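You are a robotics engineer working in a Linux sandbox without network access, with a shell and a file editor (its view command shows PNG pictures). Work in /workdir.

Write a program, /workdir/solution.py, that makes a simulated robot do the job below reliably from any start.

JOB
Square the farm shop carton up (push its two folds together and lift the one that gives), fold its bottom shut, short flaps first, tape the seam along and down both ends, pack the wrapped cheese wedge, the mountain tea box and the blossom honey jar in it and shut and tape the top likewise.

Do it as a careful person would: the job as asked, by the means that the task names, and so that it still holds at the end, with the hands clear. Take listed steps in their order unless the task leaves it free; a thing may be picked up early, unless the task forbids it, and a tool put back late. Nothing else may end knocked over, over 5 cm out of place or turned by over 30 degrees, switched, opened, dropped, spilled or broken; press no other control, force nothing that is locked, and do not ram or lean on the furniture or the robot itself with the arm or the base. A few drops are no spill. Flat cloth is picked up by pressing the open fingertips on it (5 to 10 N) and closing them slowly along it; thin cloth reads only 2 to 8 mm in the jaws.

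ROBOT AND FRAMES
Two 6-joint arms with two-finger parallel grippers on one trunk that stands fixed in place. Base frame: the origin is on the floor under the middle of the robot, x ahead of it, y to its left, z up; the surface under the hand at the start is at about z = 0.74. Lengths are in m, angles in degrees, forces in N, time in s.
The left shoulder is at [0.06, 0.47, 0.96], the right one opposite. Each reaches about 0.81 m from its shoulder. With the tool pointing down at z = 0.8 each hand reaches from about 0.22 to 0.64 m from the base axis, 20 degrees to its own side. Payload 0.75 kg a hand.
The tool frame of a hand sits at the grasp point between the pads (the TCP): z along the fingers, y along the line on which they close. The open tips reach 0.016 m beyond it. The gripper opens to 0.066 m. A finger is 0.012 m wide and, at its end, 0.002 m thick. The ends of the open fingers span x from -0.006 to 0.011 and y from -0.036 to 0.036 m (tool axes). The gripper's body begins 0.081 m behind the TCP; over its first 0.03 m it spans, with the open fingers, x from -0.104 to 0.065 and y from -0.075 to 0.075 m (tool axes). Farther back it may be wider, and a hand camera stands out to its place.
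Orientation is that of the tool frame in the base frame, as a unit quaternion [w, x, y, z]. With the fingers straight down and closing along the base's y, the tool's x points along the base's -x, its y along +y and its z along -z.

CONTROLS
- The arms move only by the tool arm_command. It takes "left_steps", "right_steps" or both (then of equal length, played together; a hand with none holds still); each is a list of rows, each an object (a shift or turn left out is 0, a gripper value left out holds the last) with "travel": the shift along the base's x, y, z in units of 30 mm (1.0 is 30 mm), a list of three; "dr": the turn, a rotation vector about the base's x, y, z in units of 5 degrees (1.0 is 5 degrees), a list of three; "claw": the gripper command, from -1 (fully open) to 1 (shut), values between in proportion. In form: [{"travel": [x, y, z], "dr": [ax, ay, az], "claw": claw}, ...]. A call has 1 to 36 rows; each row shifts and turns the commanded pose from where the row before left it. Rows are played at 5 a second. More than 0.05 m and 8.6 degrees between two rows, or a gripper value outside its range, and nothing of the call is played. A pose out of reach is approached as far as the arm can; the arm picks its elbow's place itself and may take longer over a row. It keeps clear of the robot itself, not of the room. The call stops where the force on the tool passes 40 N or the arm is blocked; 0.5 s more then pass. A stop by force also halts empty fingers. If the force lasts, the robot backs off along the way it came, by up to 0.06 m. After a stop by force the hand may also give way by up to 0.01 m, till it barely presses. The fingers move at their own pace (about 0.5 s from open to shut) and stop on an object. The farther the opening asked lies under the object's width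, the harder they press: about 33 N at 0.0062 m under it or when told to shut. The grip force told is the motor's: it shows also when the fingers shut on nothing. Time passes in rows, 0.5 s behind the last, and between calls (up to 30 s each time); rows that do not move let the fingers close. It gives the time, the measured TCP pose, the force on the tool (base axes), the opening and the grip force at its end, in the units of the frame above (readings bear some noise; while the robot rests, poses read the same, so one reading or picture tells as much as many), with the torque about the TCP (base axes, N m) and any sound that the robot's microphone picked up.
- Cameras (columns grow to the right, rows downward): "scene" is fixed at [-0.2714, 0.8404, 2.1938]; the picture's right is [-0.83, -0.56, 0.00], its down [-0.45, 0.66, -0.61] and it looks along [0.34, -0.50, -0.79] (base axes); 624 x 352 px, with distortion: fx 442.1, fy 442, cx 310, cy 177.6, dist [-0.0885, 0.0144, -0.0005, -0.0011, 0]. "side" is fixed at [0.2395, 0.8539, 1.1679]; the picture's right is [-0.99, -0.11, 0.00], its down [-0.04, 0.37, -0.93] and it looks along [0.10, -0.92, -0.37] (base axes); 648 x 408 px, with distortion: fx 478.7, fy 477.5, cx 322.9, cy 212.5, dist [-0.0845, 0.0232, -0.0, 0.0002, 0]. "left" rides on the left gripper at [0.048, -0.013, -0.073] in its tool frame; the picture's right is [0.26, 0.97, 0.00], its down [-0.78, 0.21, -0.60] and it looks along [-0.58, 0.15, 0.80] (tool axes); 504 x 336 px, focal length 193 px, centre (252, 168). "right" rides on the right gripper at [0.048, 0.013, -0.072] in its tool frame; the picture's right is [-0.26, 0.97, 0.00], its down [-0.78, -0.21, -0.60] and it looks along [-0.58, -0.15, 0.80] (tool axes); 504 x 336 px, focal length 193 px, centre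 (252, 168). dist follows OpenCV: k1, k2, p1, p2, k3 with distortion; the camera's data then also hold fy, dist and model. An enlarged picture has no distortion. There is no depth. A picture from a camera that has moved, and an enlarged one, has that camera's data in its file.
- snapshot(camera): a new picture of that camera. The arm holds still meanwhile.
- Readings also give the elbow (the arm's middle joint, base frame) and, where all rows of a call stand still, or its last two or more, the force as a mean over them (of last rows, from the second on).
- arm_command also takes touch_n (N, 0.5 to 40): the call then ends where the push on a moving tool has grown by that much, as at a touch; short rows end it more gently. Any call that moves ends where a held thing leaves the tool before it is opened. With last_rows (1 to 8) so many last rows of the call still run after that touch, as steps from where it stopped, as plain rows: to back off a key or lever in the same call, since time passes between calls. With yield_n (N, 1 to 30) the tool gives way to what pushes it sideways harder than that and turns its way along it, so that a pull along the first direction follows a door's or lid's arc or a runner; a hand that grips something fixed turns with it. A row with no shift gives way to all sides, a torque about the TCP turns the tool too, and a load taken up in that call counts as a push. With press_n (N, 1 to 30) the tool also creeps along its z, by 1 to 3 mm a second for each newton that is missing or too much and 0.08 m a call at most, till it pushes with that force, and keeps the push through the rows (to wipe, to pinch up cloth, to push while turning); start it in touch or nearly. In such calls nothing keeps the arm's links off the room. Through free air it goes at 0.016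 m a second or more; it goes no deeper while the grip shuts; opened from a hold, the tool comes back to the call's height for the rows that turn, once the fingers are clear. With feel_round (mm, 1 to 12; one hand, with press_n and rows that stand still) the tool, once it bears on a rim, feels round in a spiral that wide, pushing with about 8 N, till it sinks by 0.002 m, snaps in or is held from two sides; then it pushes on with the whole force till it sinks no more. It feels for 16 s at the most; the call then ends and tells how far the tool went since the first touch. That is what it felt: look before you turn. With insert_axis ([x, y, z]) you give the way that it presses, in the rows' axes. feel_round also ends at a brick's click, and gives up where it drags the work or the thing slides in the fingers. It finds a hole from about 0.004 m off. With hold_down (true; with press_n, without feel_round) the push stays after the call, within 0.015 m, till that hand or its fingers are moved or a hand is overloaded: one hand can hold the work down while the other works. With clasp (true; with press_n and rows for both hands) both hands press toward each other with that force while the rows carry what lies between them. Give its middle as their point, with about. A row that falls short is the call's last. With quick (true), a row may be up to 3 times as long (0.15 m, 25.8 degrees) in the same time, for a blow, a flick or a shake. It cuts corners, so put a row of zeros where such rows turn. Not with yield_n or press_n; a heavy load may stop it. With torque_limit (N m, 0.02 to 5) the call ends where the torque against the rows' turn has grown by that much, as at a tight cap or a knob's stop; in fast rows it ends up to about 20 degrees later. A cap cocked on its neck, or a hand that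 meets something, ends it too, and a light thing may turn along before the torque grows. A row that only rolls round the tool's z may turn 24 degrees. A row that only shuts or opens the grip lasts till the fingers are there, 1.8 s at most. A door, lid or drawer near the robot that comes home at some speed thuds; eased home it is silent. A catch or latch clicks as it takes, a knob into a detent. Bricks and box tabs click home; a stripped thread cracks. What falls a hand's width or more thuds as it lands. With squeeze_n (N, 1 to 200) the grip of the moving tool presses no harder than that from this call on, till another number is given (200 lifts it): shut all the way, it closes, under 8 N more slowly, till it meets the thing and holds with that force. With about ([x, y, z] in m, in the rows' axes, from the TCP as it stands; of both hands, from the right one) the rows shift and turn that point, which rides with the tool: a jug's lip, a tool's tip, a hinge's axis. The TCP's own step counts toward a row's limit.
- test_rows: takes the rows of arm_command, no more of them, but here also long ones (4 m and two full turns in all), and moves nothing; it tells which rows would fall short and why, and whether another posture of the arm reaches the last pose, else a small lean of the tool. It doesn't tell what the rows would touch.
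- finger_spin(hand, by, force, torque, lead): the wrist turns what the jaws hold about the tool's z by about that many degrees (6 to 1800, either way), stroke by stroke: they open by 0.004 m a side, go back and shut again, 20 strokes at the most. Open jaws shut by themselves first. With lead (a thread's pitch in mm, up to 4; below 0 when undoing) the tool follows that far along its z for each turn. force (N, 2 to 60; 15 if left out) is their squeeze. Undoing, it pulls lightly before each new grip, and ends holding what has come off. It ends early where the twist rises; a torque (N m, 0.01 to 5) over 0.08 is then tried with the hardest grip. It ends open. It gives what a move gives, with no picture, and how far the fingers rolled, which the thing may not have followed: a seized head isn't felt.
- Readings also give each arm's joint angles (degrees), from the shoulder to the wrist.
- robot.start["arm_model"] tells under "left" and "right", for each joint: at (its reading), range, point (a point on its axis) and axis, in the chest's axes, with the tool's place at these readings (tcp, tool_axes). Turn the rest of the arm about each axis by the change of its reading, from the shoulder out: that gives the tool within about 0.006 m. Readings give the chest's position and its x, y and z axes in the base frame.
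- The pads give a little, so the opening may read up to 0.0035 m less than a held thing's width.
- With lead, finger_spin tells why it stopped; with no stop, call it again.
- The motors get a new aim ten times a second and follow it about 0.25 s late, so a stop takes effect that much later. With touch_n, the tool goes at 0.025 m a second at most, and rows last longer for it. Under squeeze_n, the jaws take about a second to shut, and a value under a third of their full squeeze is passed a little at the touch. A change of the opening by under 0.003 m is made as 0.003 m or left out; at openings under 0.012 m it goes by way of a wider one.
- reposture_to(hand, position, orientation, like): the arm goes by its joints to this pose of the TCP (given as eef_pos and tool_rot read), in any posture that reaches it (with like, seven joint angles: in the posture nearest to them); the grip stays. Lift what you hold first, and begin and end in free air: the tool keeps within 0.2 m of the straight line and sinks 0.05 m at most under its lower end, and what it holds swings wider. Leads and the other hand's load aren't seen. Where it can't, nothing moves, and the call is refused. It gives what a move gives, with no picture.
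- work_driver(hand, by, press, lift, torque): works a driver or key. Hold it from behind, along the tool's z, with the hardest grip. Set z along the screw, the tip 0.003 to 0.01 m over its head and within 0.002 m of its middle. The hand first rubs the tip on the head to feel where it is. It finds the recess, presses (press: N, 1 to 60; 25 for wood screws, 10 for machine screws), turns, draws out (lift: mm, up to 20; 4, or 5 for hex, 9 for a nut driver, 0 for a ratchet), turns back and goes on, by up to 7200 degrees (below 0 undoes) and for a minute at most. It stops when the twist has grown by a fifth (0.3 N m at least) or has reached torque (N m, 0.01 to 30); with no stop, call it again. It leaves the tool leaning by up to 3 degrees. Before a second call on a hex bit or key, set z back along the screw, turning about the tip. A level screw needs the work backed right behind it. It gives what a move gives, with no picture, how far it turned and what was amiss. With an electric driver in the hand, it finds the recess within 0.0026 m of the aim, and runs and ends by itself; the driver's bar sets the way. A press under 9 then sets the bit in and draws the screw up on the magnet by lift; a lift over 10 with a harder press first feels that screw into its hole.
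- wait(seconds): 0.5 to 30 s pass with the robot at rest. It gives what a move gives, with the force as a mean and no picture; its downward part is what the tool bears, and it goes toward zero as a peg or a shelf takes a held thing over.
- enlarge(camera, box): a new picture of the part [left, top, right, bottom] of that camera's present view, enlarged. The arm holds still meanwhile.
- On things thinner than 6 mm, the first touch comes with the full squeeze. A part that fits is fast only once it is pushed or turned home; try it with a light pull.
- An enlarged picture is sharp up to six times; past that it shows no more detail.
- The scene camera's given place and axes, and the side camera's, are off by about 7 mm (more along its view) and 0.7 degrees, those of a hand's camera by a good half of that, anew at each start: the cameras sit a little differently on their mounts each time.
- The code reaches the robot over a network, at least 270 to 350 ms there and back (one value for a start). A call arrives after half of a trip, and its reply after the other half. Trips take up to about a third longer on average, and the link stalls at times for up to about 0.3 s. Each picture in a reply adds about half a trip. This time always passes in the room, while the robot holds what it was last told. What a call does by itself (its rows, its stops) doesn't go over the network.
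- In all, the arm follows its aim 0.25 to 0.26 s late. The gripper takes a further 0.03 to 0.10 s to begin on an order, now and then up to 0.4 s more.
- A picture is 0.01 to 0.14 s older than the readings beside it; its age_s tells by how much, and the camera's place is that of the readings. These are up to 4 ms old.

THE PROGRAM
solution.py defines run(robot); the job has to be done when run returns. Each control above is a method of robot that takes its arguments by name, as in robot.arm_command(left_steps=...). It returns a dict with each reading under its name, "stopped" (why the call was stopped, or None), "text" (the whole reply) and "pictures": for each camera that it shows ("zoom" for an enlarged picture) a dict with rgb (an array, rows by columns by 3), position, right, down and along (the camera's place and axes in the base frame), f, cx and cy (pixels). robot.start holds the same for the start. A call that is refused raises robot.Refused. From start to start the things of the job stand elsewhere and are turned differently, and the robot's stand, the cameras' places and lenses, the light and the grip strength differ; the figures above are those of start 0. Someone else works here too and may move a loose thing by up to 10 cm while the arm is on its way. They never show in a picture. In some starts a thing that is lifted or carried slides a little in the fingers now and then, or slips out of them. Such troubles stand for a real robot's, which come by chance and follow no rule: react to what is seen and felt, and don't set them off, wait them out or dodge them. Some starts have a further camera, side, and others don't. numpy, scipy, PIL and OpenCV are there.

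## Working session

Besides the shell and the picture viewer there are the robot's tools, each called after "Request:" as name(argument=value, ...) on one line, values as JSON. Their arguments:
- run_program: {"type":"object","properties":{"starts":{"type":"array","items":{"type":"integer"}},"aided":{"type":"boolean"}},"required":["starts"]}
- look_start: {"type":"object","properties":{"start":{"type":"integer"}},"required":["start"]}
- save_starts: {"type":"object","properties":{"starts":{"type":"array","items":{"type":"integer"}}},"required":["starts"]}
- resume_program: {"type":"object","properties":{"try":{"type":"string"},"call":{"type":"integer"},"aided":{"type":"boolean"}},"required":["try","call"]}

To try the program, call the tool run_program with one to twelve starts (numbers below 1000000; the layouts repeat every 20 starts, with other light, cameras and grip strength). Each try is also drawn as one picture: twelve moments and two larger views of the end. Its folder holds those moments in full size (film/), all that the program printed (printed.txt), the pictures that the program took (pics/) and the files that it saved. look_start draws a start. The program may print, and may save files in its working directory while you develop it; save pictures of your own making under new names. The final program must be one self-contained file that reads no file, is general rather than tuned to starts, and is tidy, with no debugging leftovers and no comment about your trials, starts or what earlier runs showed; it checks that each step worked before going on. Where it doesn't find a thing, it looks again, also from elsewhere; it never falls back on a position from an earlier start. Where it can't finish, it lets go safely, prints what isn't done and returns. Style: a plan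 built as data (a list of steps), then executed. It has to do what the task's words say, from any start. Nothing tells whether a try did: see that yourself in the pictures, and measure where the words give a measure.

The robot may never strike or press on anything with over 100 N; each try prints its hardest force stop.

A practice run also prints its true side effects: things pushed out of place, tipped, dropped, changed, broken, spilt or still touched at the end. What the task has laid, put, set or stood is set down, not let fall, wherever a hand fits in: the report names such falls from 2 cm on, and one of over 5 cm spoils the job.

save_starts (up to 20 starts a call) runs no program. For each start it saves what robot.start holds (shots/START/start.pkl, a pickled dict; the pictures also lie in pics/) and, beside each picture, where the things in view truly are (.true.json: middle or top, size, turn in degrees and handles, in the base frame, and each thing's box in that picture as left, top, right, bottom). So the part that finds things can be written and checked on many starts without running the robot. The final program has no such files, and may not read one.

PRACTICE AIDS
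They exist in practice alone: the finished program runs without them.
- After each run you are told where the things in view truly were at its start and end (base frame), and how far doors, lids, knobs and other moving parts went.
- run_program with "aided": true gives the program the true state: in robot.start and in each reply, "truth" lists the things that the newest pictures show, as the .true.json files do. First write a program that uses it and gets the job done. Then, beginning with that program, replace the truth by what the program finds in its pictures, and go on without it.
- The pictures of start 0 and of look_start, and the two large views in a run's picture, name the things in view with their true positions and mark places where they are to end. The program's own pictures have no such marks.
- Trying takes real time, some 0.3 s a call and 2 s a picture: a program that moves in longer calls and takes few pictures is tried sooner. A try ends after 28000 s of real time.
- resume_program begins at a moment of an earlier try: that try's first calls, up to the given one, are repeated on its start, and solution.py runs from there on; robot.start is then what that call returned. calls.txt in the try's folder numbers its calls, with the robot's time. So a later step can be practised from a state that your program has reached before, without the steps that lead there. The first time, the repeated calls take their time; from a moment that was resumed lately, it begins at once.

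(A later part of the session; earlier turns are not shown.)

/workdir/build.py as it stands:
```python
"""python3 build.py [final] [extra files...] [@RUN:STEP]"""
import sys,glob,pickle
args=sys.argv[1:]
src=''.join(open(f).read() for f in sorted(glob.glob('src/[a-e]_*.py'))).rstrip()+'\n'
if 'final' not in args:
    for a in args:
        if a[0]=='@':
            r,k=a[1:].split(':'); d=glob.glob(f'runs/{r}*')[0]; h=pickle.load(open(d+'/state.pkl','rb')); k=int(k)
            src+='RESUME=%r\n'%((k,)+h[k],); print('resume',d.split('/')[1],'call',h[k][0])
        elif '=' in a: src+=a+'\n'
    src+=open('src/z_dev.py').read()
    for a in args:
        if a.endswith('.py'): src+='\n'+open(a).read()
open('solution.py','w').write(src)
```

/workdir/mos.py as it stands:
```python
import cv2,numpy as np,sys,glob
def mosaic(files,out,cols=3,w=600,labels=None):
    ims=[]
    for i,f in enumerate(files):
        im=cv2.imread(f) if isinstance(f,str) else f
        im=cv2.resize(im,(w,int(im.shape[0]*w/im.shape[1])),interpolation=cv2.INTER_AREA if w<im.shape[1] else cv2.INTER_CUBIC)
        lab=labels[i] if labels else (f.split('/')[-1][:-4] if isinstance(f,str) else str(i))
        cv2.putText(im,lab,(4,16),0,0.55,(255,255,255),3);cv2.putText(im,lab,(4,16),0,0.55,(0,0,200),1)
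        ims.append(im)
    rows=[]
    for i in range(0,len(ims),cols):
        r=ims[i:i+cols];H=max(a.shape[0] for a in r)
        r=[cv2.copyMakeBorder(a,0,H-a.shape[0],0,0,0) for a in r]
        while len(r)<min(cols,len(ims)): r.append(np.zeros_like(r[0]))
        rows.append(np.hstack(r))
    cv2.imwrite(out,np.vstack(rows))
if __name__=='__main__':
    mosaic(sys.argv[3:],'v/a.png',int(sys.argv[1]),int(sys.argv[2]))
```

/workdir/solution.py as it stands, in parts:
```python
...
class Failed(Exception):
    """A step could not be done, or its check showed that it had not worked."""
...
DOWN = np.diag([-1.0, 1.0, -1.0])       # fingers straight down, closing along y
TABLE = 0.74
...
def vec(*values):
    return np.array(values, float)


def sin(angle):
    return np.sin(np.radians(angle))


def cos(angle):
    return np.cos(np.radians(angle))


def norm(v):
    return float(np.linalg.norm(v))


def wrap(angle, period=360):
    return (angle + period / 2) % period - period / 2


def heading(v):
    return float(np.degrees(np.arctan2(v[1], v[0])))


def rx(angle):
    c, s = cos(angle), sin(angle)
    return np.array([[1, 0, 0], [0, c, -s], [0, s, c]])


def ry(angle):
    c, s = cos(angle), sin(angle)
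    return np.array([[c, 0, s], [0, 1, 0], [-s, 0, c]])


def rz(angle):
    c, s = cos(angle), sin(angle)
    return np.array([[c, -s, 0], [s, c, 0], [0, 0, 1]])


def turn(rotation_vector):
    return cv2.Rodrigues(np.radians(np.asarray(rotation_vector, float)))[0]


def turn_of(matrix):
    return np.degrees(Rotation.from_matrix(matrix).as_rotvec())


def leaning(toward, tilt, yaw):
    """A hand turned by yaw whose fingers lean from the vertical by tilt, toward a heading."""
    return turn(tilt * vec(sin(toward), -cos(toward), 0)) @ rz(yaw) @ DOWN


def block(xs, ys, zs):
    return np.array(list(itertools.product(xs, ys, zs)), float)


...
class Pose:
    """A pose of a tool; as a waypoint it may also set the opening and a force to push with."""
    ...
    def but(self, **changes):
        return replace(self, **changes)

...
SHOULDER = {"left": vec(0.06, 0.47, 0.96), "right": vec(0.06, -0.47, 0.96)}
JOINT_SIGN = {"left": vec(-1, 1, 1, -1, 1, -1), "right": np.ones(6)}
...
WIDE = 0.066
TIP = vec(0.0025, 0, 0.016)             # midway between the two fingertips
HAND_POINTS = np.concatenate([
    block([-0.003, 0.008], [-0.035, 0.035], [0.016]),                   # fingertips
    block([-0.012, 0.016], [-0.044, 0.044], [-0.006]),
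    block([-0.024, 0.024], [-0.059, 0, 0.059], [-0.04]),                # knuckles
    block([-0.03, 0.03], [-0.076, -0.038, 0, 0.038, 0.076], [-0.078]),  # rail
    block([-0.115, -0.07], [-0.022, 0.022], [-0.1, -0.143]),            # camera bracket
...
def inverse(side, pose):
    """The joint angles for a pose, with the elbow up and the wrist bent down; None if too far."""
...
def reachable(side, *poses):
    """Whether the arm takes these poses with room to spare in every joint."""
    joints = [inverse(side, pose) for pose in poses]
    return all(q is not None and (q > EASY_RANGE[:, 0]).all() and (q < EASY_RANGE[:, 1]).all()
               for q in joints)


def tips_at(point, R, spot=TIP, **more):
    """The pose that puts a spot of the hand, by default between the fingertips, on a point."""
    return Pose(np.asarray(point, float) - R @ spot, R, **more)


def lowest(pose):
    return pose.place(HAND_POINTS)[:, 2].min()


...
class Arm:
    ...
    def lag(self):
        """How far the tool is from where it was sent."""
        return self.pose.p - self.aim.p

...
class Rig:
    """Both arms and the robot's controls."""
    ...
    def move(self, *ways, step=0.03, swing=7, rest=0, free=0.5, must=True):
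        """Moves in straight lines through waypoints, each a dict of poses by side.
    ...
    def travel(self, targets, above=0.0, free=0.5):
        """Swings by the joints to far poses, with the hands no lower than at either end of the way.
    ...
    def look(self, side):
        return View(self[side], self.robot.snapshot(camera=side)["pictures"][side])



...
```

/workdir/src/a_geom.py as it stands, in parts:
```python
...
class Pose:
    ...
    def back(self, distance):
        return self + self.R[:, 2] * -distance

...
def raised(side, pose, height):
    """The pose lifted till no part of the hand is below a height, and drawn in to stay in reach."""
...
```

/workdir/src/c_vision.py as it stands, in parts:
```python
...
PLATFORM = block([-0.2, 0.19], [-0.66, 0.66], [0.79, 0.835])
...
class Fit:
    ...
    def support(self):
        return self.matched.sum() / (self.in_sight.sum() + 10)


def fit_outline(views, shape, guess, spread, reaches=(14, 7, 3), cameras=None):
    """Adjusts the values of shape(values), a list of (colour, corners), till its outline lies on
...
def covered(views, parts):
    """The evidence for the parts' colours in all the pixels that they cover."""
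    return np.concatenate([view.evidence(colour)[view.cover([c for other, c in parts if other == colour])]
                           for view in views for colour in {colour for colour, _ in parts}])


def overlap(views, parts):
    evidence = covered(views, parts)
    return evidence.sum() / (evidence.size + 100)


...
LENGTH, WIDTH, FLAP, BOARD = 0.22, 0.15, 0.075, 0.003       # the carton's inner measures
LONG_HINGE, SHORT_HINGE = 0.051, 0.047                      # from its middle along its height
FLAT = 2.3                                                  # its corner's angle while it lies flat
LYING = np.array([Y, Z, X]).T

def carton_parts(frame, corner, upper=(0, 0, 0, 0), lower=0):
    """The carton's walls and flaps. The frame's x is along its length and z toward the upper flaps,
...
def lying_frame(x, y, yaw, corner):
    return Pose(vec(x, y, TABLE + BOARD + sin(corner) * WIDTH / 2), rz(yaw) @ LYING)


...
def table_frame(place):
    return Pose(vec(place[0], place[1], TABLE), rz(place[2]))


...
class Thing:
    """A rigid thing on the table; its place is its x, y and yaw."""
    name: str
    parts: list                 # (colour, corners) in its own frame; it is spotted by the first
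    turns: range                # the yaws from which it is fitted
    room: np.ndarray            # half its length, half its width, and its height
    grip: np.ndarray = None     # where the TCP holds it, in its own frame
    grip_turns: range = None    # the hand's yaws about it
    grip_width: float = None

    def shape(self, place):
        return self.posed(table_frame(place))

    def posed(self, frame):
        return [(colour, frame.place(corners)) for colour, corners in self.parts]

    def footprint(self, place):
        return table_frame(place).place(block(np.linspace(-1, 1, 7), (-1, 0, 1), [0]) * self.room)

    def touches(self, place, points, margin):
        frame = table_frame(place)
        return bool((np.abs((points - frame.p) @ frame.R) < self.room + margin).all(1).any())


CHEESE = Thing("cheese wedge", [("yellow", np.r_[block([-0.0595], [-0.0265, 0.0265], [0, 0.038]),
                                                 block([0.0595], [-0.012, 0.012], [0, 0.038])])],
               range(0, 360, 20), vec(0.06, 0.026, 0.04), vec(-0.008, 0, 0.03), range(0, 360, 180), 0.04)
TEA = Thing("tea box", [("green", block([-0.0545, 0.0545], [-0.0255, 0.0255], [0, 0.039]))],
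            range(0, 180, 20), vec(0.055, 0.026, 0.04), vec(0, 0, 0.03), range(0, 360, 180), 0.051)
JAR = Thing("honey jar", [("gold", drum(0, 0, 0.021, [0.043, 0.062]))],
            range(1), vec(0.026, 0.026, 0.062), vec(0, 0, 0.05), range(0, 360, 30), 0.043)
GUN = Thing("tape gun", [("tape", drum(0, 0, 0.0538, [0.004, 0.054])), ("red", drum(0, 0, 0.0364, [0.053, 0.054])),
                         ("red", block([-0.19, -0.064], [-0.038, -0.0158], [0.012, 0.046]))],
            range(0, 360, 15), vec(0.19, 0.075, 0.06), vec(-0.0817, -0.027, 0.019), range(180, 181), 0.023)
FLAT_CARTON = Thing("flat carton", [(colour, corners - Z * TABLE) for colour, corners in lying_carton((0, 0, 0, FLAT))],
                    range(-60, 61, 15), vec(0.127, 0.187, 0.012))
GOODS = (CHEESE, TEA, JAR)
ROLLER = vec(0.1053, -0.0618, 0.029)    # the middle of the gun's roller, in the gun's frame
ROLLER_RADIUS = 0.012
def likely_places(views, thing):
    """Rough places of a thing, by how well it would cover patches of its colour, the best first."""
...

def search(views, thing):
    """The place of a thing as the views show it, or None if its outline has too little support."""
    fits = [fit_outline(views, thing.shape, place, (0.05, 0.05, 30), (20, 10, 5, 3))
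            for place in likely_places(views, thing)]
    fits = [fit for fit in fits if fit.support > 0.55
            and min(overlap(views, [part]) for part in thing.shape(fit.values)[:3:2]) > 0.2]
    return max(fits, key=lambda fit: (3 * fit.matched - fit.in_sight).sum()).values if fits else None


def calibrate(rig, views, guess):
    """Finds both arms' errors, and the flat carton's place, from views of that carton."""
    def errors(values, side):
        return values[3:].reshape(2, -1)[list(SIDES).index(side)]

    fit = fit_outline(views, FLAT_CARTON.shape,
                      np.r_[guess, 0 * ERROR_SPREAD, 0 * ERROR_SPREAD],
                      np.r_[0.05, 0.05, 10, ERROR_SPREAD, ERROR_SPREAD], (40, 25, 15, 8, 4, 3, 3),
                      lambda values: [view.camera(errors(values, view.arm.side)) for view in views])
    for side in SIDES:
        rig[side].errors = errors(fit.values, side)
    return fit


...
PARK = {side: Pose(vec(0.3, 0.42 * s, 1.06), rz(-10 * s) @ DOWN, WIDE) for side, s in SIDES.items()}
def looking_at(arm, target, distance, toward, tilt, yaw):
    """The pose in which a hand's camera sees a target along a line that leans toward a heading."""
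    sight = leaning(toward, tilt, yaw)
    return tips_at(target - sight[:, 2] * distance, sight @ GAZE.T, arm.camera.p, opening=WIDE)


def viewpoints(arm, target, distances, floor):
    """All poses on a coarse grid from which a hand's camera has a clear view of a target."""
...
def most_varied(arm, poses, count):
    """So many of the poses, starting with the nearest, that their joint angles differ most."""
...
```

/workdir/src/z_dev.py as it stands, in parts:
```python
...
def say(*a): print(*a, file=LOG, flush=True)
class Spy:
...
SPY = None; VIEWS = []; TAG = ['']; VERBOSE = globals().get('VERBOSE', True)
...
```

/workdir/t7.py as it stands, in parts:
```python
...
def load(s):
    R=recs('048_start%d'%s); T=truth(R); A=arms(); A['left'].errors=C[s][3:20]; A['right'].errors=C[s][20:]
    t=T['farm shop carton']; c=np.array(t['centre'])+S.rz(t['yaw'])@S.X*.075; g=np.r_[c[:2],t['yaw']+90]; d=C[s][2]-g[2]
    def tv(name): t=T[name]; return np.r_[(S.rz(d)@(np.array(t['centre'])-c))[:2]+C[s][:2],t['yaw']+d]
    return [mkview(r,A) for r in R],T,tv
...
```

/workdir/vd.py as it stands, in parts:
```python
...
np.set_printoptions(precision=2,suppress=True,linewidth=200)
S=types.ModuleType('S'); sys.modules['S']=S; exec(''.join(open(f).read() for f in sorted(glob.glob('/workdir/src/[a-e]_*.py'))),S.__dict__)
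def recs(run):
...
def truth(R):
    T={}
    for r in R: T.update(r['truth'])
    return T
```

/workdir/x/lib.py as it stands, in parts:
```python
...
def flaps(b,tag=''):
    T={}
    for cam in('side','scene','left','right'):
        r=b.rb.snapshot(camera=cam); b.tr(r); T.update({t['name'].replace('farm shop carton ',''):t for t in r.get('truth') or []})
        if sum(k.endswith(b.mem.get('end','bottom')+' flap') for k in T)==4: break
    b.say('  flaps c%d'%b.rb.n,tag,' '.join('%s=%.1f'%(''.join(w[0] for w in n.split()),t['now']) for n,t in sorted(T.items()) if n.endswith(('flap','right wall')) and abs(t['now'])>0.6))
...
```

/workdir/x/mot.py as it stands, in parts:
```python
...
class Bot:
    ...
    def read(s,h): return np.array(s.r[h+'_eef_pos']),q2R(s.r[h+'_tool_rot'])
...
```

```bash
cd /workdir; cat > src/d1_find.py <<'E'


# ---------------------------------------------------------------------------------------------
# Steps: finding the things
# ---------------------------------------------------------------------------------------------

class Job:
    """What the steps share: the arms, and what has been seen of the things."""

    def __init__(self, robot):
        self.rig = Rig(robot)
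        self.places = {}        # of the things that lie on the table
        self.carton = None      # the squared carton's middle, with x along its seam and z up
        self.flaps = None       # the angles of its upper flaps
        self.held = None        # the side that holds a thing, that thing, and its pose in the hand


LOOKOUTS = {
    FLAT_CARTON: [(0.36, -0.22), (0.42, -0.1), (0.38, -0.4)],
    GUN: [(0.38, -0.52), (0.33, -0.68), (0.52, -0.55), (0.35, -0.35)],
    **dict.fromkeys(GOODS, [(0.4, 0.17), (0.42, 0), (0.33, 0.3), (0.54, 0.2), (0.3, 0.06), (0.55, 0)])}
ALOFT = 1.01                    # a hand above this height is clear of all that is on the table


def look_at(rig, side, spot, distance=0.44, floor=ALOFT):
    """A view of a spot on the table, from the posture that is nearest to the parked one."""
    poses = viewpoints(rig[side], vec(spot[0], spot[1], TABLE), (distance, distance + 0.06), floor)
    if not poses:
        raise Failed(f"the {side} hand has no view of the table there")
    parked = inverse(side, PARK[side])
    rig.travel({side: min(poses, key=lambda pose: norm(inverse(side, pose) - parked))}, above=floor)
    return rig.look(side)


def find(job, *things):
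    """Looks from one lookout after another till it has seen where the things are."""
    missing = list(things)
    side = "left" if things[0] in GOODS else "right"
    for spot in LOOKOUTS[things[0]]:
        view = look_at(job.rig, side, spot)
        for thing in list(missing):
            place = search([view], thing)
            if place is not None and side == "right":
                place = search([look_at(job.rig, side, place, 0.34, 0.93), view], thing)
            if place is not None:
                job.places[thing] = place
                missing.remove(thing)
        if not missing:
            return
    raise Failed("not found: the " + " and the ".join(thing.name for thing in missing))


def calibrate_arms(job):
    """Views the flat carton in many postures; how it seems to shift tells each arm's errors."""
    rig = job.rig
    rig.travel(PARK, above=ALOFT)
    for spot in LOOKOUTS[FLAT_CARTON]:
        guesses = likely_places([look_at(rig, "right", spot)], FLAT_CARTON)
        if not guesses:
            continue
        views, target = [], vec(max(guesses[0][0], 0.35), guesses[0][1], TABLE)
        for side in ("right", "left"):
            for pose in most_varied(rig[side], viewpoints(rig[side], target, (0.3, 0.38, 0.46, 0.54), 0.9), 9):
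                rig.travel({side: pose})
                views.append(rig.look(side))
            rig.travel({side: PARK[side]})
        fit = calibrate(rig, views, max(guesses, key=lambda g: covered(views, FLAT_CARTON.shape(g)).sum()))
        if fit.support > 0.7:
            job.places[FLAT_CARTON] = fit.values[:3]
            return
    raise Failed("the flat carton was not seen well enough")


def watch(rig, sides=SIDES):
    """Lifts the hands to where their cameras overlook the carton, and returns their views."""
    rig.travel({side: looking_at(rig[side], vec(0.37, -0.03, 0.86), 0.42, -70 * SIDES[side], 33, -60 * SIDES[side])
                for side in sides}, above=ALOFT)
    return [rig.look(side) for side in sides]


def fit_carton(views, shape, guesses, spread):
    """The carton's values from the best of some guesses, or from near them if it has been moved."""
    def best_fit(starts):
        return max((fit_outline(views, shape, start, spread, (20, 10, 5, 3)) for start in starts),
                   key=lambda fit: fit.support)

    fit = best_fit(guesses)
    if fit.support < 0.7:
        shifts = block(np.arange(-3, 4) * 0.035, np.arange(-3, 4) * 0.035, (-20, 0, 20))
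        fit = best_fit([fit.values] + [max((np.r_[guess[:3] + shift, guess[3:]] for shift in shifts),
                                           key=lambda start: covered(views, shape(start)).sum())
                                       for guess in guesses])
    if fit.support < 0.5:
        raise Failed("the carton does not look as it should")
    return fit.values


def measure_carton(job, flaps=None, sides=SIDES):
    """Renews the standing carton's pose and its upper flaps' angles; returns its corner's angle."""
    height = job.carton.p[2]

    def shape(values):
        frame = Pose(vec(values[0], values[1], height), rz(values[2]))
        return carton_parts(frame, values[3], values[4:], 90 * (height < BOTTOM_UP))

    guess = np.r_[job.carton.p[:2], heading(job.carton.R[:, 0]), 90, job.flaps if flaps is None else flaps]
    values = fit_carton(watch(job.rig, sides), shape, [guess], (0.03, 0.03, 10, 3, 10, 10, 10, 10))
    job.carton, job.flaps = Pose(vec(values[0], values[1], height), rz(values[2])), values[4:]
    return values[3]
E
cat > src/d2_goods.py <<'E'


# ---------------------------------------------------------------------------------------------
# Steps: picking things up and making room
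# ---------------------------------------------------------------------------------------------

SHELF = [(0.575, 0.255), (0.255, 0.2), (0.575, 0.16), (0.565, 0.08)]    # where the goods wait
RELAYS = block((0.4, 0.47, 0.33), (0.05, -0.03, 0.12), [0])[:, :2]      # both hands reach these
ROOM_NEEDED = [(0.22, 0.505, -0.5, 0.135), (0.3, 0.505, 0.135, 0.5)]    # x and y ranges, for the hands
PACKING_LEAN = 15
LEANS = (PACKING_LEAN, 0, 25, -15, 35, 45)
CARRYING = 0.85                                                         # goods pass over each other


def grips(thing, leans):
    """The poses in which a hand can hold a thing, in the thing's frame."""
    return [Pose(thing.grip, leaning(yaw, lean, yaw), WIDE) for lean in leans for yaw in thing.grip_turns]


def hover(pose):
    return pose.back(0.1) + Z * 0.025


def is_clear(job, thing, points, margin):
    """Whether points keep off the robot's platform and off all things but one."""
    low, high = PLATFORM.min(0), PLATFORM.max(0)
    return not (((low < points) & (points < high)).all(1).any()
                or any(other.touches(place, points, margin)
                       for other, place in job.places.items() if other is not thing))


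def can_hold(job, side, thing, place, grip):
    pose = table_frame(place) @ grip
    points = np.r_[pose.place(HAND_POINTS), pose.back(0.025).place(HAND_POINTS)]
    return (reachable(side, pose, hover(pose)) and lowest(pose) > TABLE + 0.002
            and is_clear(job, thing, points, 0.006))


def packing_grip(job, thing, place):
    options = [grip for grip in grips(thing, [PACKING_LEAN]) if can_hold(job, "left", thing, place, grip)]
    return min(options, key=lambda grip: abs(inverse("left", table_frame(place) @ grip)[5]), default=None)


def out_of_the_way(thing, place):
    x, y, _ = thing.footprint(place).T
    return not any(((x0 < x) & (x < x1) & (y0 < y) & (y < y1)).any() for x0, x1, y0, y1 in ROOM_NEEDED)


def way_to_move(job, side, thing, place):
    """A grip on a thing, and a free place to take it to: on the shelf with the left hand, or to
    where the left hand reaches with the right one. None if there is none."""
    held = [grip for grip in grips(thing, LEANS) if can_hold(job, side, thing, place, grip)]
    for spot, grip, yaw in itertools.product(SHELF if side == "left" else RELAYS, held, range(0, 360, 30)):
        goal = np.r_[spot, yaw]
        if ((side == "right" or out_of_the_way(thing, goal)) and is_clear(job, thing, thing.footprint(goal), 0.028)
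                and can_hold(job, side, thing, goal, grip) and packing_grip(job, thing, goal)):
            return grip, goal
    return None


def pick_up(job, side, thing, grip, squeeze, above):
    """Closes a hand on a thing, looking twice on the way. Returns False, with the thing's place
    renewed, if it was not where it was thought to be or is not between the fingers."""
    rig, arm = job.rig, job.rig[side]
    views = []
    rig.travel({side: hover(table_frame(job.places[thing]) @ grip)}, above=above)
    for distance in (0.06, 0.03):
        views.insert(0, rig.look(side))
        known, seen = table_frame(job.places[thing]), search(views, thing, job.places[thing])
        if seen is None:
            find(job, thing)
            return False
        job.places[thing] = seen
        pose = table_frame(seen) @ grip
        if norm(pose.p - (known @ grip).p) > 0.025 or abs(turn_of(pose.R @ (known @ grip).R.T)[2]) > 15:
            return False
        rig.move({side: pose.back(distance)}, rest=2)
    if rig.move({side: pose}, step=0.01, rest=2, free=0, must=False) and norm(arm.lag) < 0.009:
        if abs(rig.grip(side, 0, squeeze) - thing.grip_width) < 0.009:
            job.held = (side, thing, grip.inverted)
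            del job.places[thing]
            return True
        rig.grip(side, WIDE)
    rig.move({side: hover(pose)})
    find(job, thing)
    return False


def let_go(job):
    side, _, _ = job.held
    job.rig.grip(side, WIDE)
    job.rig[side].load, job.held = (0.0, TIP), None


def lift_good(job, side, thing, grip, above):
    if not pick_up(job, side, thing, grip, 15, above):
        return False
    arm = job.rig[side]
    pose, arm.load = arm.aim.but(opening=None), (0.15, np.zeros(3))
    job.rig.move({side: pose + Z * 0.025}, {side: hover(pose)}, step=0.02, free=0)
    return True


def move_good(job, side, thing, grip, goal):
    """Takes one of the goods to another place on the table; returns whether it got there."""
    rig, pose = job.rig, (table_frame(goal) @ grip).but(opening=None)
    if not lift_good(job, side, thing, grip, CARRYING):
        return False
    rig.travel({side: hover(pose)}, above=CARRYING)
    rig.move({side: pose + Z * 0.025}, rest=1)
    rig.move({side: pose}, step=0.007, rest=2, free=0)
    let_go(job)
    rig.move({side: pose.back(0.04)}, {side: hover(pose)}, rest=1)
    seen = search([rig.look(side)], thing, goal)
    if seen is None:
        find(job, thing)
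    else:
        job.places[thing] = seen
    return norm(job.places[thing][:2] - goal[:2]) < 0.015


def slide_box(job, thing):
    """Draws a box that no hand can grip to where one can, with the fingertips on its top."""
    rig, place = job.rig, job.places[thing]
    top = vec(place[0], place[1], TABLE + thing.room[2])
    for tilt, side in itertools.product((25, 35, 45, 55), SIDES):
        toward = heading(top - SHOULDER[side])
        touch = tips_at(top, leaning(toward, tilt, toward), vec(0.008, 0, 0.016), opening=0.015)
        if not reachable(side, touch, touch + Z * 0.04):
            continue
        for length, way in itertools.product((0.05, 0.08, 0.11), range(90, 271, 30)):
            shift = length * vec(cos(way), sin(way), 0)
            if (all(is_clear(job, thing, thing.footprint(place + shift * k / 4), 0.005) for k in range(1, 5))
                    and reachable(side, touch + shift)
                    and all(any(way_to_move(job, hand, thing, place + shift * k) for hand in SIDES) for k in (0.8, 1))):
                rig.travel({side: touch + Z * 0.04}, above=CARRYING)
                pressed = (touch + Z * -0.003).but(push=Z * -5)
                rig.move({side: touch + Z * 0.008}, {side: pressed}, {side: pressed + shift},
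                         {side: touch + shift + Z * 0.05}, step=0.008, free=0)
                rig.travel({side: PARK[side]}, above=CARRYING)
                find(job, thing)
                return True
    return False


def make_room(job):
    """Sets the goods aside, where they are out of the way and the left hand can fetch them."""
    find(job, *GOODS)
    waiting = list(GOODS)
    for _ in range(12):
        ways = ((side, thing, way_to_move(job, side, thing, job.places[thing]))
                for side in SIDES for thing in waiting)
        side, thing, way = next((entry for entry in ways if entry[2]), (None, None, None))
        if not way:
            job.rig.travel(PARK, above=CARRYING)
            if not any(slide_box(job, thing) for thing in waiting if thing is not JAR):
                raise Failed("no hand can get at the " + waiting[0].name)
        elif side == "right":
            job.rig.travel({"left": PARK["left"]}, above=CARRYING)
            move_good(job, side, thing, *way)
            job.rig.travel({side: PARK[side]}, above=CARRYING)
        elif move_good(job, side, thing, *way):
            waiting.remove(thing)
        if not waiting:
            return
    raise Failed("the goods could not be set aside")
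E
cat > src/d3_carton.py <<'E'


# ---------------------------------------------------------------------------------------------
# Steps: squaring the carton and turning it
# ---------------------------------------------------------------------------------------------

SQUARING_PLACE = vec(0.378, -0.08, 0)
FOLD = (LENGTH + WIDTH) / 2             # from the flat carton's middle to its folds
END, FLANK = 0.113, 0.078               # from the squared carton's middle to its walls' outer faces
WORK_PLACE, WORK_YAW = vec(0.36, -0.015, 0), -18


def measure_lying(job, *guesses):
    return fit_carton(watch(job.rig), lying_carton, guesses, (0.03, 0.03, 10, 15))


def centre_carton(job):
    """Slides the flat carton between the arms with the fingertips on its top."""
    rig = job.rig

    def pins(place, lift, press=0):
        return {side: table_frame(place) @ tips_at((0.02, along, 0.011 + lift),
                                                   rz(-place[2]) @ leaning(-55 * SIDES[side], 18, -20 * SIDES[side]),
                                                   opening=0) for side, along in holds.items()}

    for _ in range(5):
        place = job.places[FLAT_CARTON]
        if norm((place - SQUARING_PLACE)[:2]) < 0.012 and abs(place[2]) < 4:
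            return
        holds = {"left": 0.12, "right": -0.1}
        if not reachable("left", pins(place, 0)["left"], pins(place, 0.05)["left"]):
            holds = {"right": 0.12}
        rig.travel({**PARK, **pins(place, 0.05)}, above=CARRYING)
        rig.move(pins(place, 0.012), rest=2)
        path = [place + (SQUARING_PLACE - place) * (min(2 * share, 1), share, share) for share in np.linspace(0, 1, 7)]
        rig.move(*({side: pose.but(push=Z * -5) for side, pose in pins(stop, -0.004).items()} for stop in path),
                 step=0.008, rest=2, free=0)
        rig.move(pins(SQUARING_PLACE, 0.05), step=0.015, free=0)
        job.places[FLAT_CARTON] = measure_lying(job, np.r_[SQUARING_PLACE, FLAT])[:3]
    raise Failed("the flat carton could not be brought between the arms")


def square_carton(job):
    """Pushes the folds together and lifts the right one, which gives. The walls are bent well past
    square, since they spring back."""
    rig = job.rig
    x, y, yaw, corner = *job.places[FLAT_CARTON], FLAT

    def stop(out, height):
        return frame @ tips_at((0, LENGTH + out, height), leaning(-90, 24, 90), vec(0.008, 0, 0.016), opening=WIDE)

    def lifter(y, height):
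        return frame @ tips_at((0, y, height), leaning(90, 12, 0), vec(0.0025, -WIDE / 2, 0.016), opening=WIDE)

    def arc(angle, out=0.0):
        lead = np.interp(angle, (10, 30, 60, 90, 130), (0.028, 0.008, 0.004, -0.003, -0.012))
        drop = np.interp(angle, (10, 45), (0, 0.012))
        return lifter(lead - (WIDTH + out) * cos(angle), 0.003 - drop + (WIDTH + out) * sin(angle))

    for attempt in range(4):
        frame = table_frame((x, y, yaw)) @ Pose(Y * (WIDTH * cos(corner) - LENGTH) / 2, np.eye(3))
        if corner < 15:
            rig.travel({"left": stop(0.006, 0.06), "right": lifter(-WIDTH - 0.015, 0.06)}, above=CARRYING)
            rig.move({"left": stop(0.006, 0.02), "right": lifter(-WIDTH - 0.01, 0.02)}, rest=2)
            rig.move({"left": stop(0.006, 0.01), "right": lifter(-WIDTH - 0.01, 0.008)}, step=0.005, rest=2)
            rig.move({"left": stop(0.006, 0.0005)}, step=0.005, free=0)
            push = 0.04 + 0.005 * attempt
            rig.move({"right": lifter(push - WIDTH, 0.008)}, step=0.006, rest=1, free=0)
            rig.move({"right": lifter(push - WIDTH, 0.03)}, step=0.005, rest=1, free=0)
            corner = 10
        else:
            rig.travel({"left": stop(0.05, 0.1), "right": arc(corner, 0.04) + frame.R @ Y * -0.02}, above=0.95)
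            rig.move({"left": stop(0.006, 0.005), "right": arc(corner) + frame.R @ Y * -0.02}, step=0.015, rest=2)
        rig.move(*({"right": arc(angle)} for angle in np.arange(min(corner + 10, 80), 81, 10)), step=0.01, free=0)
        rig.move({"left": stop(0.012, 0.015)}, {"left": stop(0.14, 0.08)}, free=0)
        bent = arc(130) + frame.R @ vec(0, 0.008, -0.011)
        rig.move(*({"right": arc(angle)} for angle in range(90, 131, 10)), {"right": bent}, step=0.008, rest=8, free=0)
        rig.move(*({"right": bent + frame.R @ way} for way in vec((0, -0.04, 0.03), (0, -0.08, 0.06), (0, -0.1, 0.1))),
                 step=0.008, free=0)
        x, y, yaw, corner = measure_lying(job, *(
            np.r_[frame.place(Y * (LENGTH - WIDTH * cos(angle)) / 2)[:2], yaw, angle] for angle in (FLAT, 60, 90)))
        if corner > 80:
            del job.places[FLAT_CARTON]
            job.carton = Pose(lying_frame(x, y, yaw, corner).p, rz(yaw + 90))
            return
    raise Failed("the carton would not open out")


def clasp(middle, yaw, half, roll, tilt=0, offset=(0, 0, 0), twist=0):
    """Both hands' poses with their open fingertips on two opposite walls, half apart from the
    middle and rolled about the line between them. twist rolls the right hand further."""
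    frame = Pose(middle, rz(yaw) @ ry(-roll))
    spot = TIP - X * 0.0055 * np.clip(tilt / 6, -1, 1)
    return {side: frame @ tips_at(offset + s * half * Y, ry(twist * (s < 0)) @ np.array([Z, -s * X, -s * Y]).T @ ry(tilt),
                                  spot, opening=WIDE) for side, s in SIDES.items()}


def stand_bottom_up(job):
    """Clasps the lying carton by its short walls and stands it on its top flaps."""
    rig, middle, yaw = job.rig, job.carton.p, heading(job.carton.R[:, 0]) - 90
    goal, tight = vec(0.39, -0.05, BOTTOM_UP), END - 0.009

    def hands(middle, yaw, half, roll):
        return clasp(middle, yaw, half, roll, offset=(0.016, 0, 0.02))

    rig.travel(hands(middle + Z * 0.07, yaw, END + 0.06, 90), above=0.88)
    rig.move(hands(middle, yaw, END + 0.05, 90), hands(middle, yaw, END + 0.012, 90), rest=2)
    rig.move(hands(middle, yaw, END + 0.005, 90), step=0.005, rest=1)
    rig.move(hands(middle, yaw, tight, 90), step=0.004, rest=2, free=0)
    rig.move(hands(middle + Z * 0.03, yaw, tight, 90),
             *(hands(goal + Z * 0.0435, 0, tight, roll) for roll in range(90, -1, -10)), step=0.015, swing=6, free=0)
    rig.move(hands(goal, 0, tight, 0), hands(goal, 0, END + 0.01, 0), step=0.005, rest=1, free=0)
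    rig.move(hands(goal + Z * 0.03, 0, END + 0.07, 0), step=0.015)
    job.carton = Pose(goal, rz(90))
    if abs(measure_carton(job, (0, 0, 0, 0)) - 90) > 12:
        raise Failed("the carton does not stand square")


def turn_to_work_place(job):
    """Pinches the near long flap and turns the carton till its seam points away from the robot."""
    rig = job.rig
    pinch = Pose(vec(0, FLANK - BOARD / 2, LONG_HINGE + 0.02), rz(180) @ DOWN, 0.04)
    start, goal = np.r_[job.carton.p[:2], heading(job.carton.R[:, 0])], WORK_PLACE + Z * (WORK_YAW + 180)
    path = [table_frame(start + (goal - start) * share) @ (pinch + Z * (BOTTOM_UP - TABLE))
            for share in np.linspace(0, 1, 9)]
    rig.travel({"right": path[0] + Z * 0.09}, above=ALOFT)
    rig.move({"right": path[0]}, step=0.02, rest=2)
    if rig.grip("right", 0, 15) > 0.008:
        raise Failed("the carton's flap is not between the fingers")
    rig.move(*({"right": pose.but(opening=None)} for pose in path[1:]), swing=5, rest=2, free=0)
    rig.grip("right", 0.03)
    rig.move({"right": raised("right", path[-1].but(opening=None), ALOFT)}, step=0.02)
    job.carton = Pose(WORK_PLACE + Z * BOTTOM_UP, rz(WORK_YAW))
    measure_carton(job, (0, 95, 0, 95))


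def turn_upright(job):
    """Clasps the carton by its long walls and turns it over onto its taped bottom."""
    rig, middle, yaw = job.rig, job.carton.p, heading(job.carton.R[:, 0])
    air, goal, tight = vec(0.37, -0.05, 0.93), WORK_PLACE + Z * (UPRIGHT + 0.002), FLANK - 0.009

    def hands(*how):
        return clasp(*how, twist=15)

    rig.travel(hands(middle + Z * 0.06, yaw, FLANK + 0.05, 0, -20), above=0.9)
    rig.move(hands(middle, yaw, FLANK + 0.03, 0, -15), hands(middle, yaw, FLANK + 0.01, 0, -15), rest=2)
    rig.move(hands(middle, yaw, FLANK + 0.004, 0, -15), step=0.005, rest=1)
    rig.move(hands(middle, yaw, tight, 0, -15), step=0.004, rest=2, free=0)
    rig.move(hands(middle + Z * 0.03, yaw, tight, 0, -10), *(hands(air, 0, tight, roll, 0) for roll in range(0, 181, 10)),
             hands(goal + Z * 0.06, WORK_YAW, tight, 180, 15), hands(goal + Z * 0.02, WORK_YAW, tight, 180, 15),
             step=0.015, swing=5, free=0)
    rig.move(hands(goal, WORK_YAW, tight, 180, 15), hands(goal, WORK_YAW, FLANK + 0.012, 180, 15), step=0.005, free=0)
    rig.move(hands(goal + Z * 0.03, WORK_YAW, 0.12, 180, 20), hands(goal + Z * 0.16, WORK_YAW, 0.13, 160, 10), step=0.02)
    job.carton = Pose(WORK_PLACE + Z * UPRIGHT, rz(WORK_YAW))
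    measure_carton(job, (0, 0, 0, 0))
E
cat > src/d4_flaps.py <<'E'


# ---------------------------------------------------------------------------------------------
# Steps: the flaps, and packing
# ---------------------------------------------------------------------------------------------

# The fingertips' way over a short flap: inward from its wall, up from its hinge, and their lean.
# The flaps spring back by over a third, so they are pushed far down into the carton.
BOTTOM_TUCK = [(-0.04, 0.08, 30), (-0.012, 0.06, 30), (0.012, 0.058, 30), (0.03, 0.052, 30), (0.05, 0.025, 25),
               (0.052, 0.003, 20), (0.043, -0.024, 15), (0.03, -0.038, 8), (0.02, -0.04, 0), (0.014, -0.04, -6)]
TOP_TUCK = [(-0.025, 0.11, 30), (-0.018, 0.06, 28), (0.01, 0.058, 25), (0.03, 0.052, 22), (0.05, 0.025, 18),
            (0.052, 0.003, 14), (0.046, -0.018, 10), (0.04, -0.03, 8), (0.032, -0.036, 6), (0.028, -0.039, 6)]

# A long flap's angle, and for each hand the distance from the hinge, the lean across the seam,
# the place along the seam and the lean along it.
CLOSING = vec((-60, 0.06, 35, 0, 0, 0.06, 45, 0, 0),
              (25, 0.064, 35, 0, 0, 0.064, 35, 0, 0),
              (60, 0.058, 35, 0, 0, 0.055, 38, 0, 0),
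              (75, 0.056, 33, -0.02, 10, 0.05, 40, 0.02, 0),
              (90, 0.055, 25, -0.045, 20, 0.05, 40, 0.045, 0))
STRADDLE = 0.04                 # the left hand's opening, with a fingertip on either long flap


def fold_short_flaps(job, way, ends, hand):
    """Folds both short flaps at once, so that their pushes cancel, and lets the creases set."""
    def hands(inward, up, lean):
        return {side: job.carton @ tips_at((end * (END - inward), 0, SHORT_HINGE + up), hand(end, lean), opening=0)
                for side, end in ends.items()}

    rig = job.rig
    rig.travel(hands(*way[0]), above=job.carton.p[2] + LONG_HINGE + FLAP + 0.015)
    rig.move(hands(*way[1]), rest=2)
    rig.move(*(hands(*stop) for stop in way[2:]), step=0.006, rest=2, free=0)
    rig.wait(15)
    depth = max(rig[side].pose.place(TIP)[2] for side in SIDES) - job.carton.p[2] - SHORT_HINGE
    rig.move(*(hands(*stop) for stop in way[-2:4:-1]), hands(0.045, 0.04, way[4][2]), hands(0.02, 0.1, 28),
             step=0.012, free=0)
    if depth > -0.012:
        raise Failed("the short flaps would not go down")


def fold_bottom_short_flaps(job):
    fold_short_flaps(job, BOTTOM_TUCK, {"left": 1, "right": -1}, lambda end, lean: leaning(90 + 90 * end, lean, -90))
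    measure_carton(job, (0, 95, 0, 95))


def fold_top_short_flaps(job):
    fold_short_flaps(job, TOP_TUCK, {"left": -1, "right": 1}, lambda end, lean: leaning(90 * end, lean, 90 - 90 * end))
    measure_carton(job, (job.flaps[0], 80, job.flaps[2], 80))


def by_long_flap(side, angle, radius, face=1):
    """Where fingertips touch a long flap's outer face, or its inner one, in the carton's frame."""
    return vec(0, SIDES[side] * (FLANK - BOARD / 2 - radius * sin(angle) + face * 0.005 * cos(angle)),
               LONG_HINGE + radius * cos(angle) + face * 0.003 * sin(angle))


def closing(job, side, angle, aside=0.0):
    """The pose in which a hand has pushed its long flap to an angle, at least so far along the seam."""
    columns = CLOSING.T[1:5] if side == "left" else CLOSING.T[5:]
    radius, lean, along, slant = (np.interp(angle, CLOSING[:, 0], column) for column in columns)
    point = by_long_flap(side, angle, radius) - X * SIDES[side] * max(abs(along), aside)
    if side == "left":
        return job.carton @ tips_at(point, rx(-lean) @ leaning(0, slant, 180), TIP - Y * STRADDLE / 2, opening=STRADDLE)
    return job.carton @ tips_at(point, leaning(90, lean, 90), opening=0)


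def take_over_flaps(job):
    """The left hand sets a fingertip on each long flap, which frees the right hand."""
    def straddle(lean, along, slant, press):
        return job.carton @ tips_at((along, STRADDLE / 2, LONG_HINGE), rx(-lean) @ leaning(0, slant, 180),
                                    TIP - Y * STRADDLE / 2, push=Z * -press)

    rig, right = job.rig, closing(job, "right", 90, 0.06)
    rig.move({"left": straddle(12, -0.06, 25, 2), "right": right}, {"left": straddle(0, -0.07, 30, 8)},
             step=0.006, swing=4, rest=2, free=0)
    rig.move({"right": right + Z * 0.02}, {"right": right.back(0.09) + Z * 0.03}, step=0.02)
    if rig["left"].lag[2] > 0.014:
        raise Failed("the long flaps would not shut")


def fold_bottom_long_flaps(job):
    rig = job.rig
    start = {side: closing(job, side, min(job.flaps[1 + s], 0) - 14) for side, s in SIDES.items()}
    rig.travel({side: pose.back(0.05) for side, pose in start.items()}, above=ALOFT)
    rig.move(start, step=0.015, rest=2)
    rig.move(*({side: closing(job, side, angle) for side in SIDES} for angle in (10, 25, 45, 60, 75, 90)),
             step=0.006, swing=4, rest=1, free=0)
    take_over_flaps(job)


def fold_top_long_flaps(job):
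    """The goods keep the top's short flaps from taking a full set, so the left hand holds them
    down till the right long flap covers them; then it folds its own."""
    def holder(height, lean):
        return job.carton @ tips_at((0, 0.035, LONG_HINGE + height), leaning(-90, lean, 90), opening=WIDE)

    def sweep(side, first, last, aside=0.0):
        angles = np.linspace(first, last, int(abs(last - first) / 15) + 2)
        rig.move(*({side: closing(job, side, angle, aside)} for angle in angles), step=0.006, swing=4, rest=1, free=0)

    rig = job.rig
    start = {side: job.flaps[1 + s] - 17 for side, s in SIDES.items()}
    rig.travel({"left": holder(0.09, 12), "right": closing(job, "right", start["right"]).back(0.06)}, above=0.93)
    rig.move({"left": holder(0.03, 8), "right": closing(job, "right", start["right"])}, step=0.015, rest=2)
    rig.move({"left": holder(-0.033, 8)}, step=0.006, rest=1, free=0)
    sweep("right", start["right"], 56)
    rig.move({"left": holder(0.02, 10)}, {"left": holder(0.1, 20) + job.carton.R @ Y * 0.03}, step=0.012, free=0)
    rig.travel({"left": closing(job, "left", start["left"], 0.04).back(0.06)}, above=0.93)
    sweep("right", 56, 90)
    rig.move({"left": closing(job, "left", start["left"], 0.04)}, step=0.015, rest=2)
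    sweep("left", start["left"], 90, 0.04)
    take_over_flaps(job)


def spread_long_flaps(job):
    """Bends the top's long flaps outward, to let a hand into the carton."""
    def hands(angle, radius):
        return {side: job.carton @ tips_at(by_long_flap(side, angle, radius, -1), leaning(-90 * s, 15, 90 * s),
                                           opening=WIDE) for side, s in SIDES.items()}

    rig = job.rig
    for _ in range(2):
        inside = max(job.flaps[0], job.flaps[2], 0)
        rig.travel(hands(inside + 5, 0.11), above=0.94)
        rig.move(hands(inside + 10, 0.1), hands(inside + 15, 0.06), rest=2)
        rig.move(*(hands(angle, 0.055) for angle in (-10, -30, -50, -65, -75)), step=0.006, rest=4, free=0)
        rig.move(*(hands(angle, 0.055) for angle in (-50, -30, -5)), hands(-5, 0.12), step=0.012, free=0)
        measure_carton(job, (-33, 0, -33, 0))
        if max(job.flaps[0], job.flaps[2]) < -15:
            return
    raise Failed("the top's long flaps would not stay spread")


def pack(job, thing, along, roll):
    """Sets one of the goods down across the carton. Near its ends the hand rolls to clear the flaps."""
    rig = job.rig
    for _ in range(5):
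        grip = packing_grip(job, thing, job.places[thing])
        if grip is None:
            raise Failed(f"the {thing.name} is out of the left hand's reach")
        if lift_good(job, "left", thing, grip, 0.95):
            break
    else:
        raise Failed(f"the {thing.name} could not be picked up")
    rig.move({"left": raised("left", rig["left"].aim, 0.96)})
    floor = vec(along, -0.003, BOARD * 2 - LONG_HINGE + thing.room[1] * abs(sin(roll)))
    hand = Pose(floor, ry(-roll) @ rz(-90 - heading(-grip.R[:, 0]))) @ grip.but(opening=None)

    def inside(height):
        return {"left": job.carton @ (hand + vec(-along * np.clip(height * 2.7, 0, 0.42), 0, height))}

    rig.travel(inside(0.18), above=0.95)
    rig.move(inside(0.08), inside(0.02), step=0.012, rest=1)
    rig.move(inside(0), step=0.005, rest=2, free=0)
    let_go(job)
    rig.move({"left": inside(0.015)["left"].back(0.02)}, inside(0.08), inside(0.18), step=0.015, free=0)
    measure_carton(job)
E
cat > src/d5_tape.py <<'E'


# ---------------------------------------------------------------------------------------------
# Steps: the tape gun
# ---------------------------------------------------------------------------------------------

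DROOP = 46                      # the gun's head sinks by this much in the fingers once it is lifted
FLEX = 7                        # degrees by which it gives in the fingers, per N m
SWING_PLACE = vec(0.37, -0.45, 1.1)


def take_gun(job):
    rig, arm = job.rig, job.rig["right"]
    rig.travel({"right": PARK["right"]}, above=ALOFT)
    find(job, GUN)
    for _ in range(5):
        grip = next((grip for grip in grips(GUN, (0, -10)) if can_hold(job, "right", GUN, job.places[GUN], grip)), None)
        if grip is None:
            raise Failed("the tape gun is out of the right hand's reach")
        if pick_up(job, "right", GUN, grip, 200, 0.9):
            break
    else:
        raise Failed("the tape gun could not be picked up")
    job.gun_rest = pose = arm.aim.but(opening=None)
    arm.load = (0.2, vec(0.04, 0, 0.05))
    rig.move(*({"right": pose + way} for way in gun_lift(pose)), step=0.015, free=0)
    rig.travel({"right": Pose(SWING_PLACE, rz(heading(SWING_PLACE - SHOULDER["right"]) + 195) @ DOWN)}, free=0)
    job.held = ("right", GUN, Pose(np.zeros(3), ry(-DROOP)) @ grips(GUN, [0])[0].inverted)


def gun_lift(pose):
    """The hand's way up from the gun's resting place, leaving the drooping head where it is."""
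    return [pose.R[:, 0] * ahead + Z * up for ahead, up in ((0, 0.05), (0.04, 0.15), (0.05, 0.23))]


def return_gun(job):
    rig, pose = job.rig, job.gun_rest
    rig.travel({"right": Pose(SWING_PLACE, rz(90) @ DOWN)}, free=0)
    rig.travel({"right": Pose(SWING_PLACE, rz(heading(SWING_PLACE - SHOULDER["right"]) + 195) @ DOWN)}, free=0)
    *lower, top = gun_lift(pose)
    rig.travel({"right": pose + top}, free=0)
    rig.move(*({"right": pose + way} for way in lower[::-1]), step=0.015, free=0)
    rig["right"].load = (0.0, TIP)
    rig.move({"right": pose + Z * 0.0015}, step=0.008, rest=2, free=0)
    let_go(job)
    rig.move({"right": hover(pose)}, rest=1)


def measure_gun(job):
    """Renews the gun's pose in the right hand, from that hand's own view of its roll and handle."""
    view, (_, _, known) = job.rig.look("right"), job.held

    def pose(values):
        return Pose(values[3:], turn(values[:3])) @ known

    fit = max((fit_outline([view], lambda values: GUN.posed(view.tool @ pose(values)), (0, droop, 0, 0, 0, 0),
                           (3, 8, 3, 0.003, 0.001, 0.003), (30, 15, 7, 3)) for droop in (0, 12)),
              key=lambda fit: fit.support)
    if fit.support < 0.4:
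        raise Failed("the tape gun is not in the hand as it should be")
    job.held = ("right", GUN, pose(fit.values))
    job.rig["right"].contact = pose(fit.values).place(ROLLER)


def gun_at(job, along, height, pitch, force=(0, 0, 0)):
    """The right hand's waypoint for the roller's middle at a place along the seam and a height over
    the flaps, the handle raised by pitch and the roller pressing with a force."""
    roller = job.carton @ Pose(vec(along, 0, LONG_HINGE + BOARD / 2 + height), ry(pitch) @ rx(90))
    hand, push = roller @ (job.held[2].inverted + -ROLLER), job.carton.R @ force
    return {"right": Pose(hand.p, turn(FLEX * np.cross(roller.p - hand.p, push)) @ hand.R, push=push)}


def roll(job, *waypoints, step=0.004):
    """Moves the gun; returns how often tape was heard to come off the roll."""
    job.rig.heard = ""
    job.rig.move(*(gun_at(job, *waypoint) for waypoint in waypoints), step=step, swing=2, rest=2, free=0)
    return job.rig.heard.count("rip")


def tape_far_end(job):
    rig, wall = job.rig, END + ROLLER_RADIUS
    rig.travel({"right": Pose(SWING_PLACE, rz(90) @ DOWN)}, free=0)
    rig.travel(gun_at(job, wall + 0.02, 0.03, 70), free=0)
    measure_gun(job)
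    rig.move(gun_at(job, wall + 0.015, -0.044, 76), step=0.012, rest=2)
    rig.move(gun_at(job, wall + 0.003, -0.044, 76), step=0.004, rest=2)
    for force in (4, 5, 6, 7, 8, 9, 10):
        if roll(job, (wall, -0.044, 76, X * -force)):
            break
    else:
        raise Failed("the tape would not stick to the far wall")
    roll(job, (wall, -0.012, 72, X * -(force + 0.5)))
    roll(job, (wall, 0, 70, X * -2), (wall - 0.004, 0.0125, 70), (END - 0.005, ROLLER_RADIUS, 68, Z * -8))
    roll(job, (0.02, ROLLER_RADIUS, 62, Z * -8))


def tape_near_end(job):
    rig, wall = job.rig, -END - ROLLER_RADIUS
    pitch = 15 if job.carton.p[2] > UPRIGHT else 26
    left = rig["left"].aim.but(push=np.zeros(3))
    rig.move({"left": left + Z * 0.04}, {"left": left + job.carton.R @ vec(0, 0.15, 0.07)}, step=0.015, free=0)
    hold = job.carton @ tips_at((0.08, 0.012, LONG_HINGE + BOARD / 2), leaning(-70, 35, -160), opening=0.03)
    rig.travel({"left": hold + job.carton.R @ vec(0, 0.15, 0.07)}, free=0)
    roll(job, (0, ROLLER_RADIUS, 62, Z * -8), (-0.08, ROLLER_RADIUS, 42, Z * -8))
    rig.move({"left": hold + Z * 0.05}, {"left": hold + Z * 0.01}, rest=2)
    rig.move({"left": hold.but(push=Z * -14)}, step=0.003, rest=2, free=0)
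    roll(job, (0.003 - END, ROLLER_RADIUS, 35, Z * -7))
    roll(job, (-END - 0.005, ROLLER_RADIUS, 33, Z * -3), (wall - 0.01, 0.005, 28), (wall - 0.008, -0.018, pitch))
    measure_gun(job)
    for force in (4, 6, 8, 10, 12, 14):
        if roll(job, (wall, -0.018, pitch, X * force)):
            break
    else:
        raise Failed("the tape would not stick to the near wall")
    roll(job, (wall, -0.05, pitch, X * (force + 1)))
    for tipped in (45, 52, 58, 64):
        roll(job, (wall, -0.05, tipped, X * 2))
        if "snap" in rig.heard:
            break
    else:
        raise Failed("the tape was not cut")
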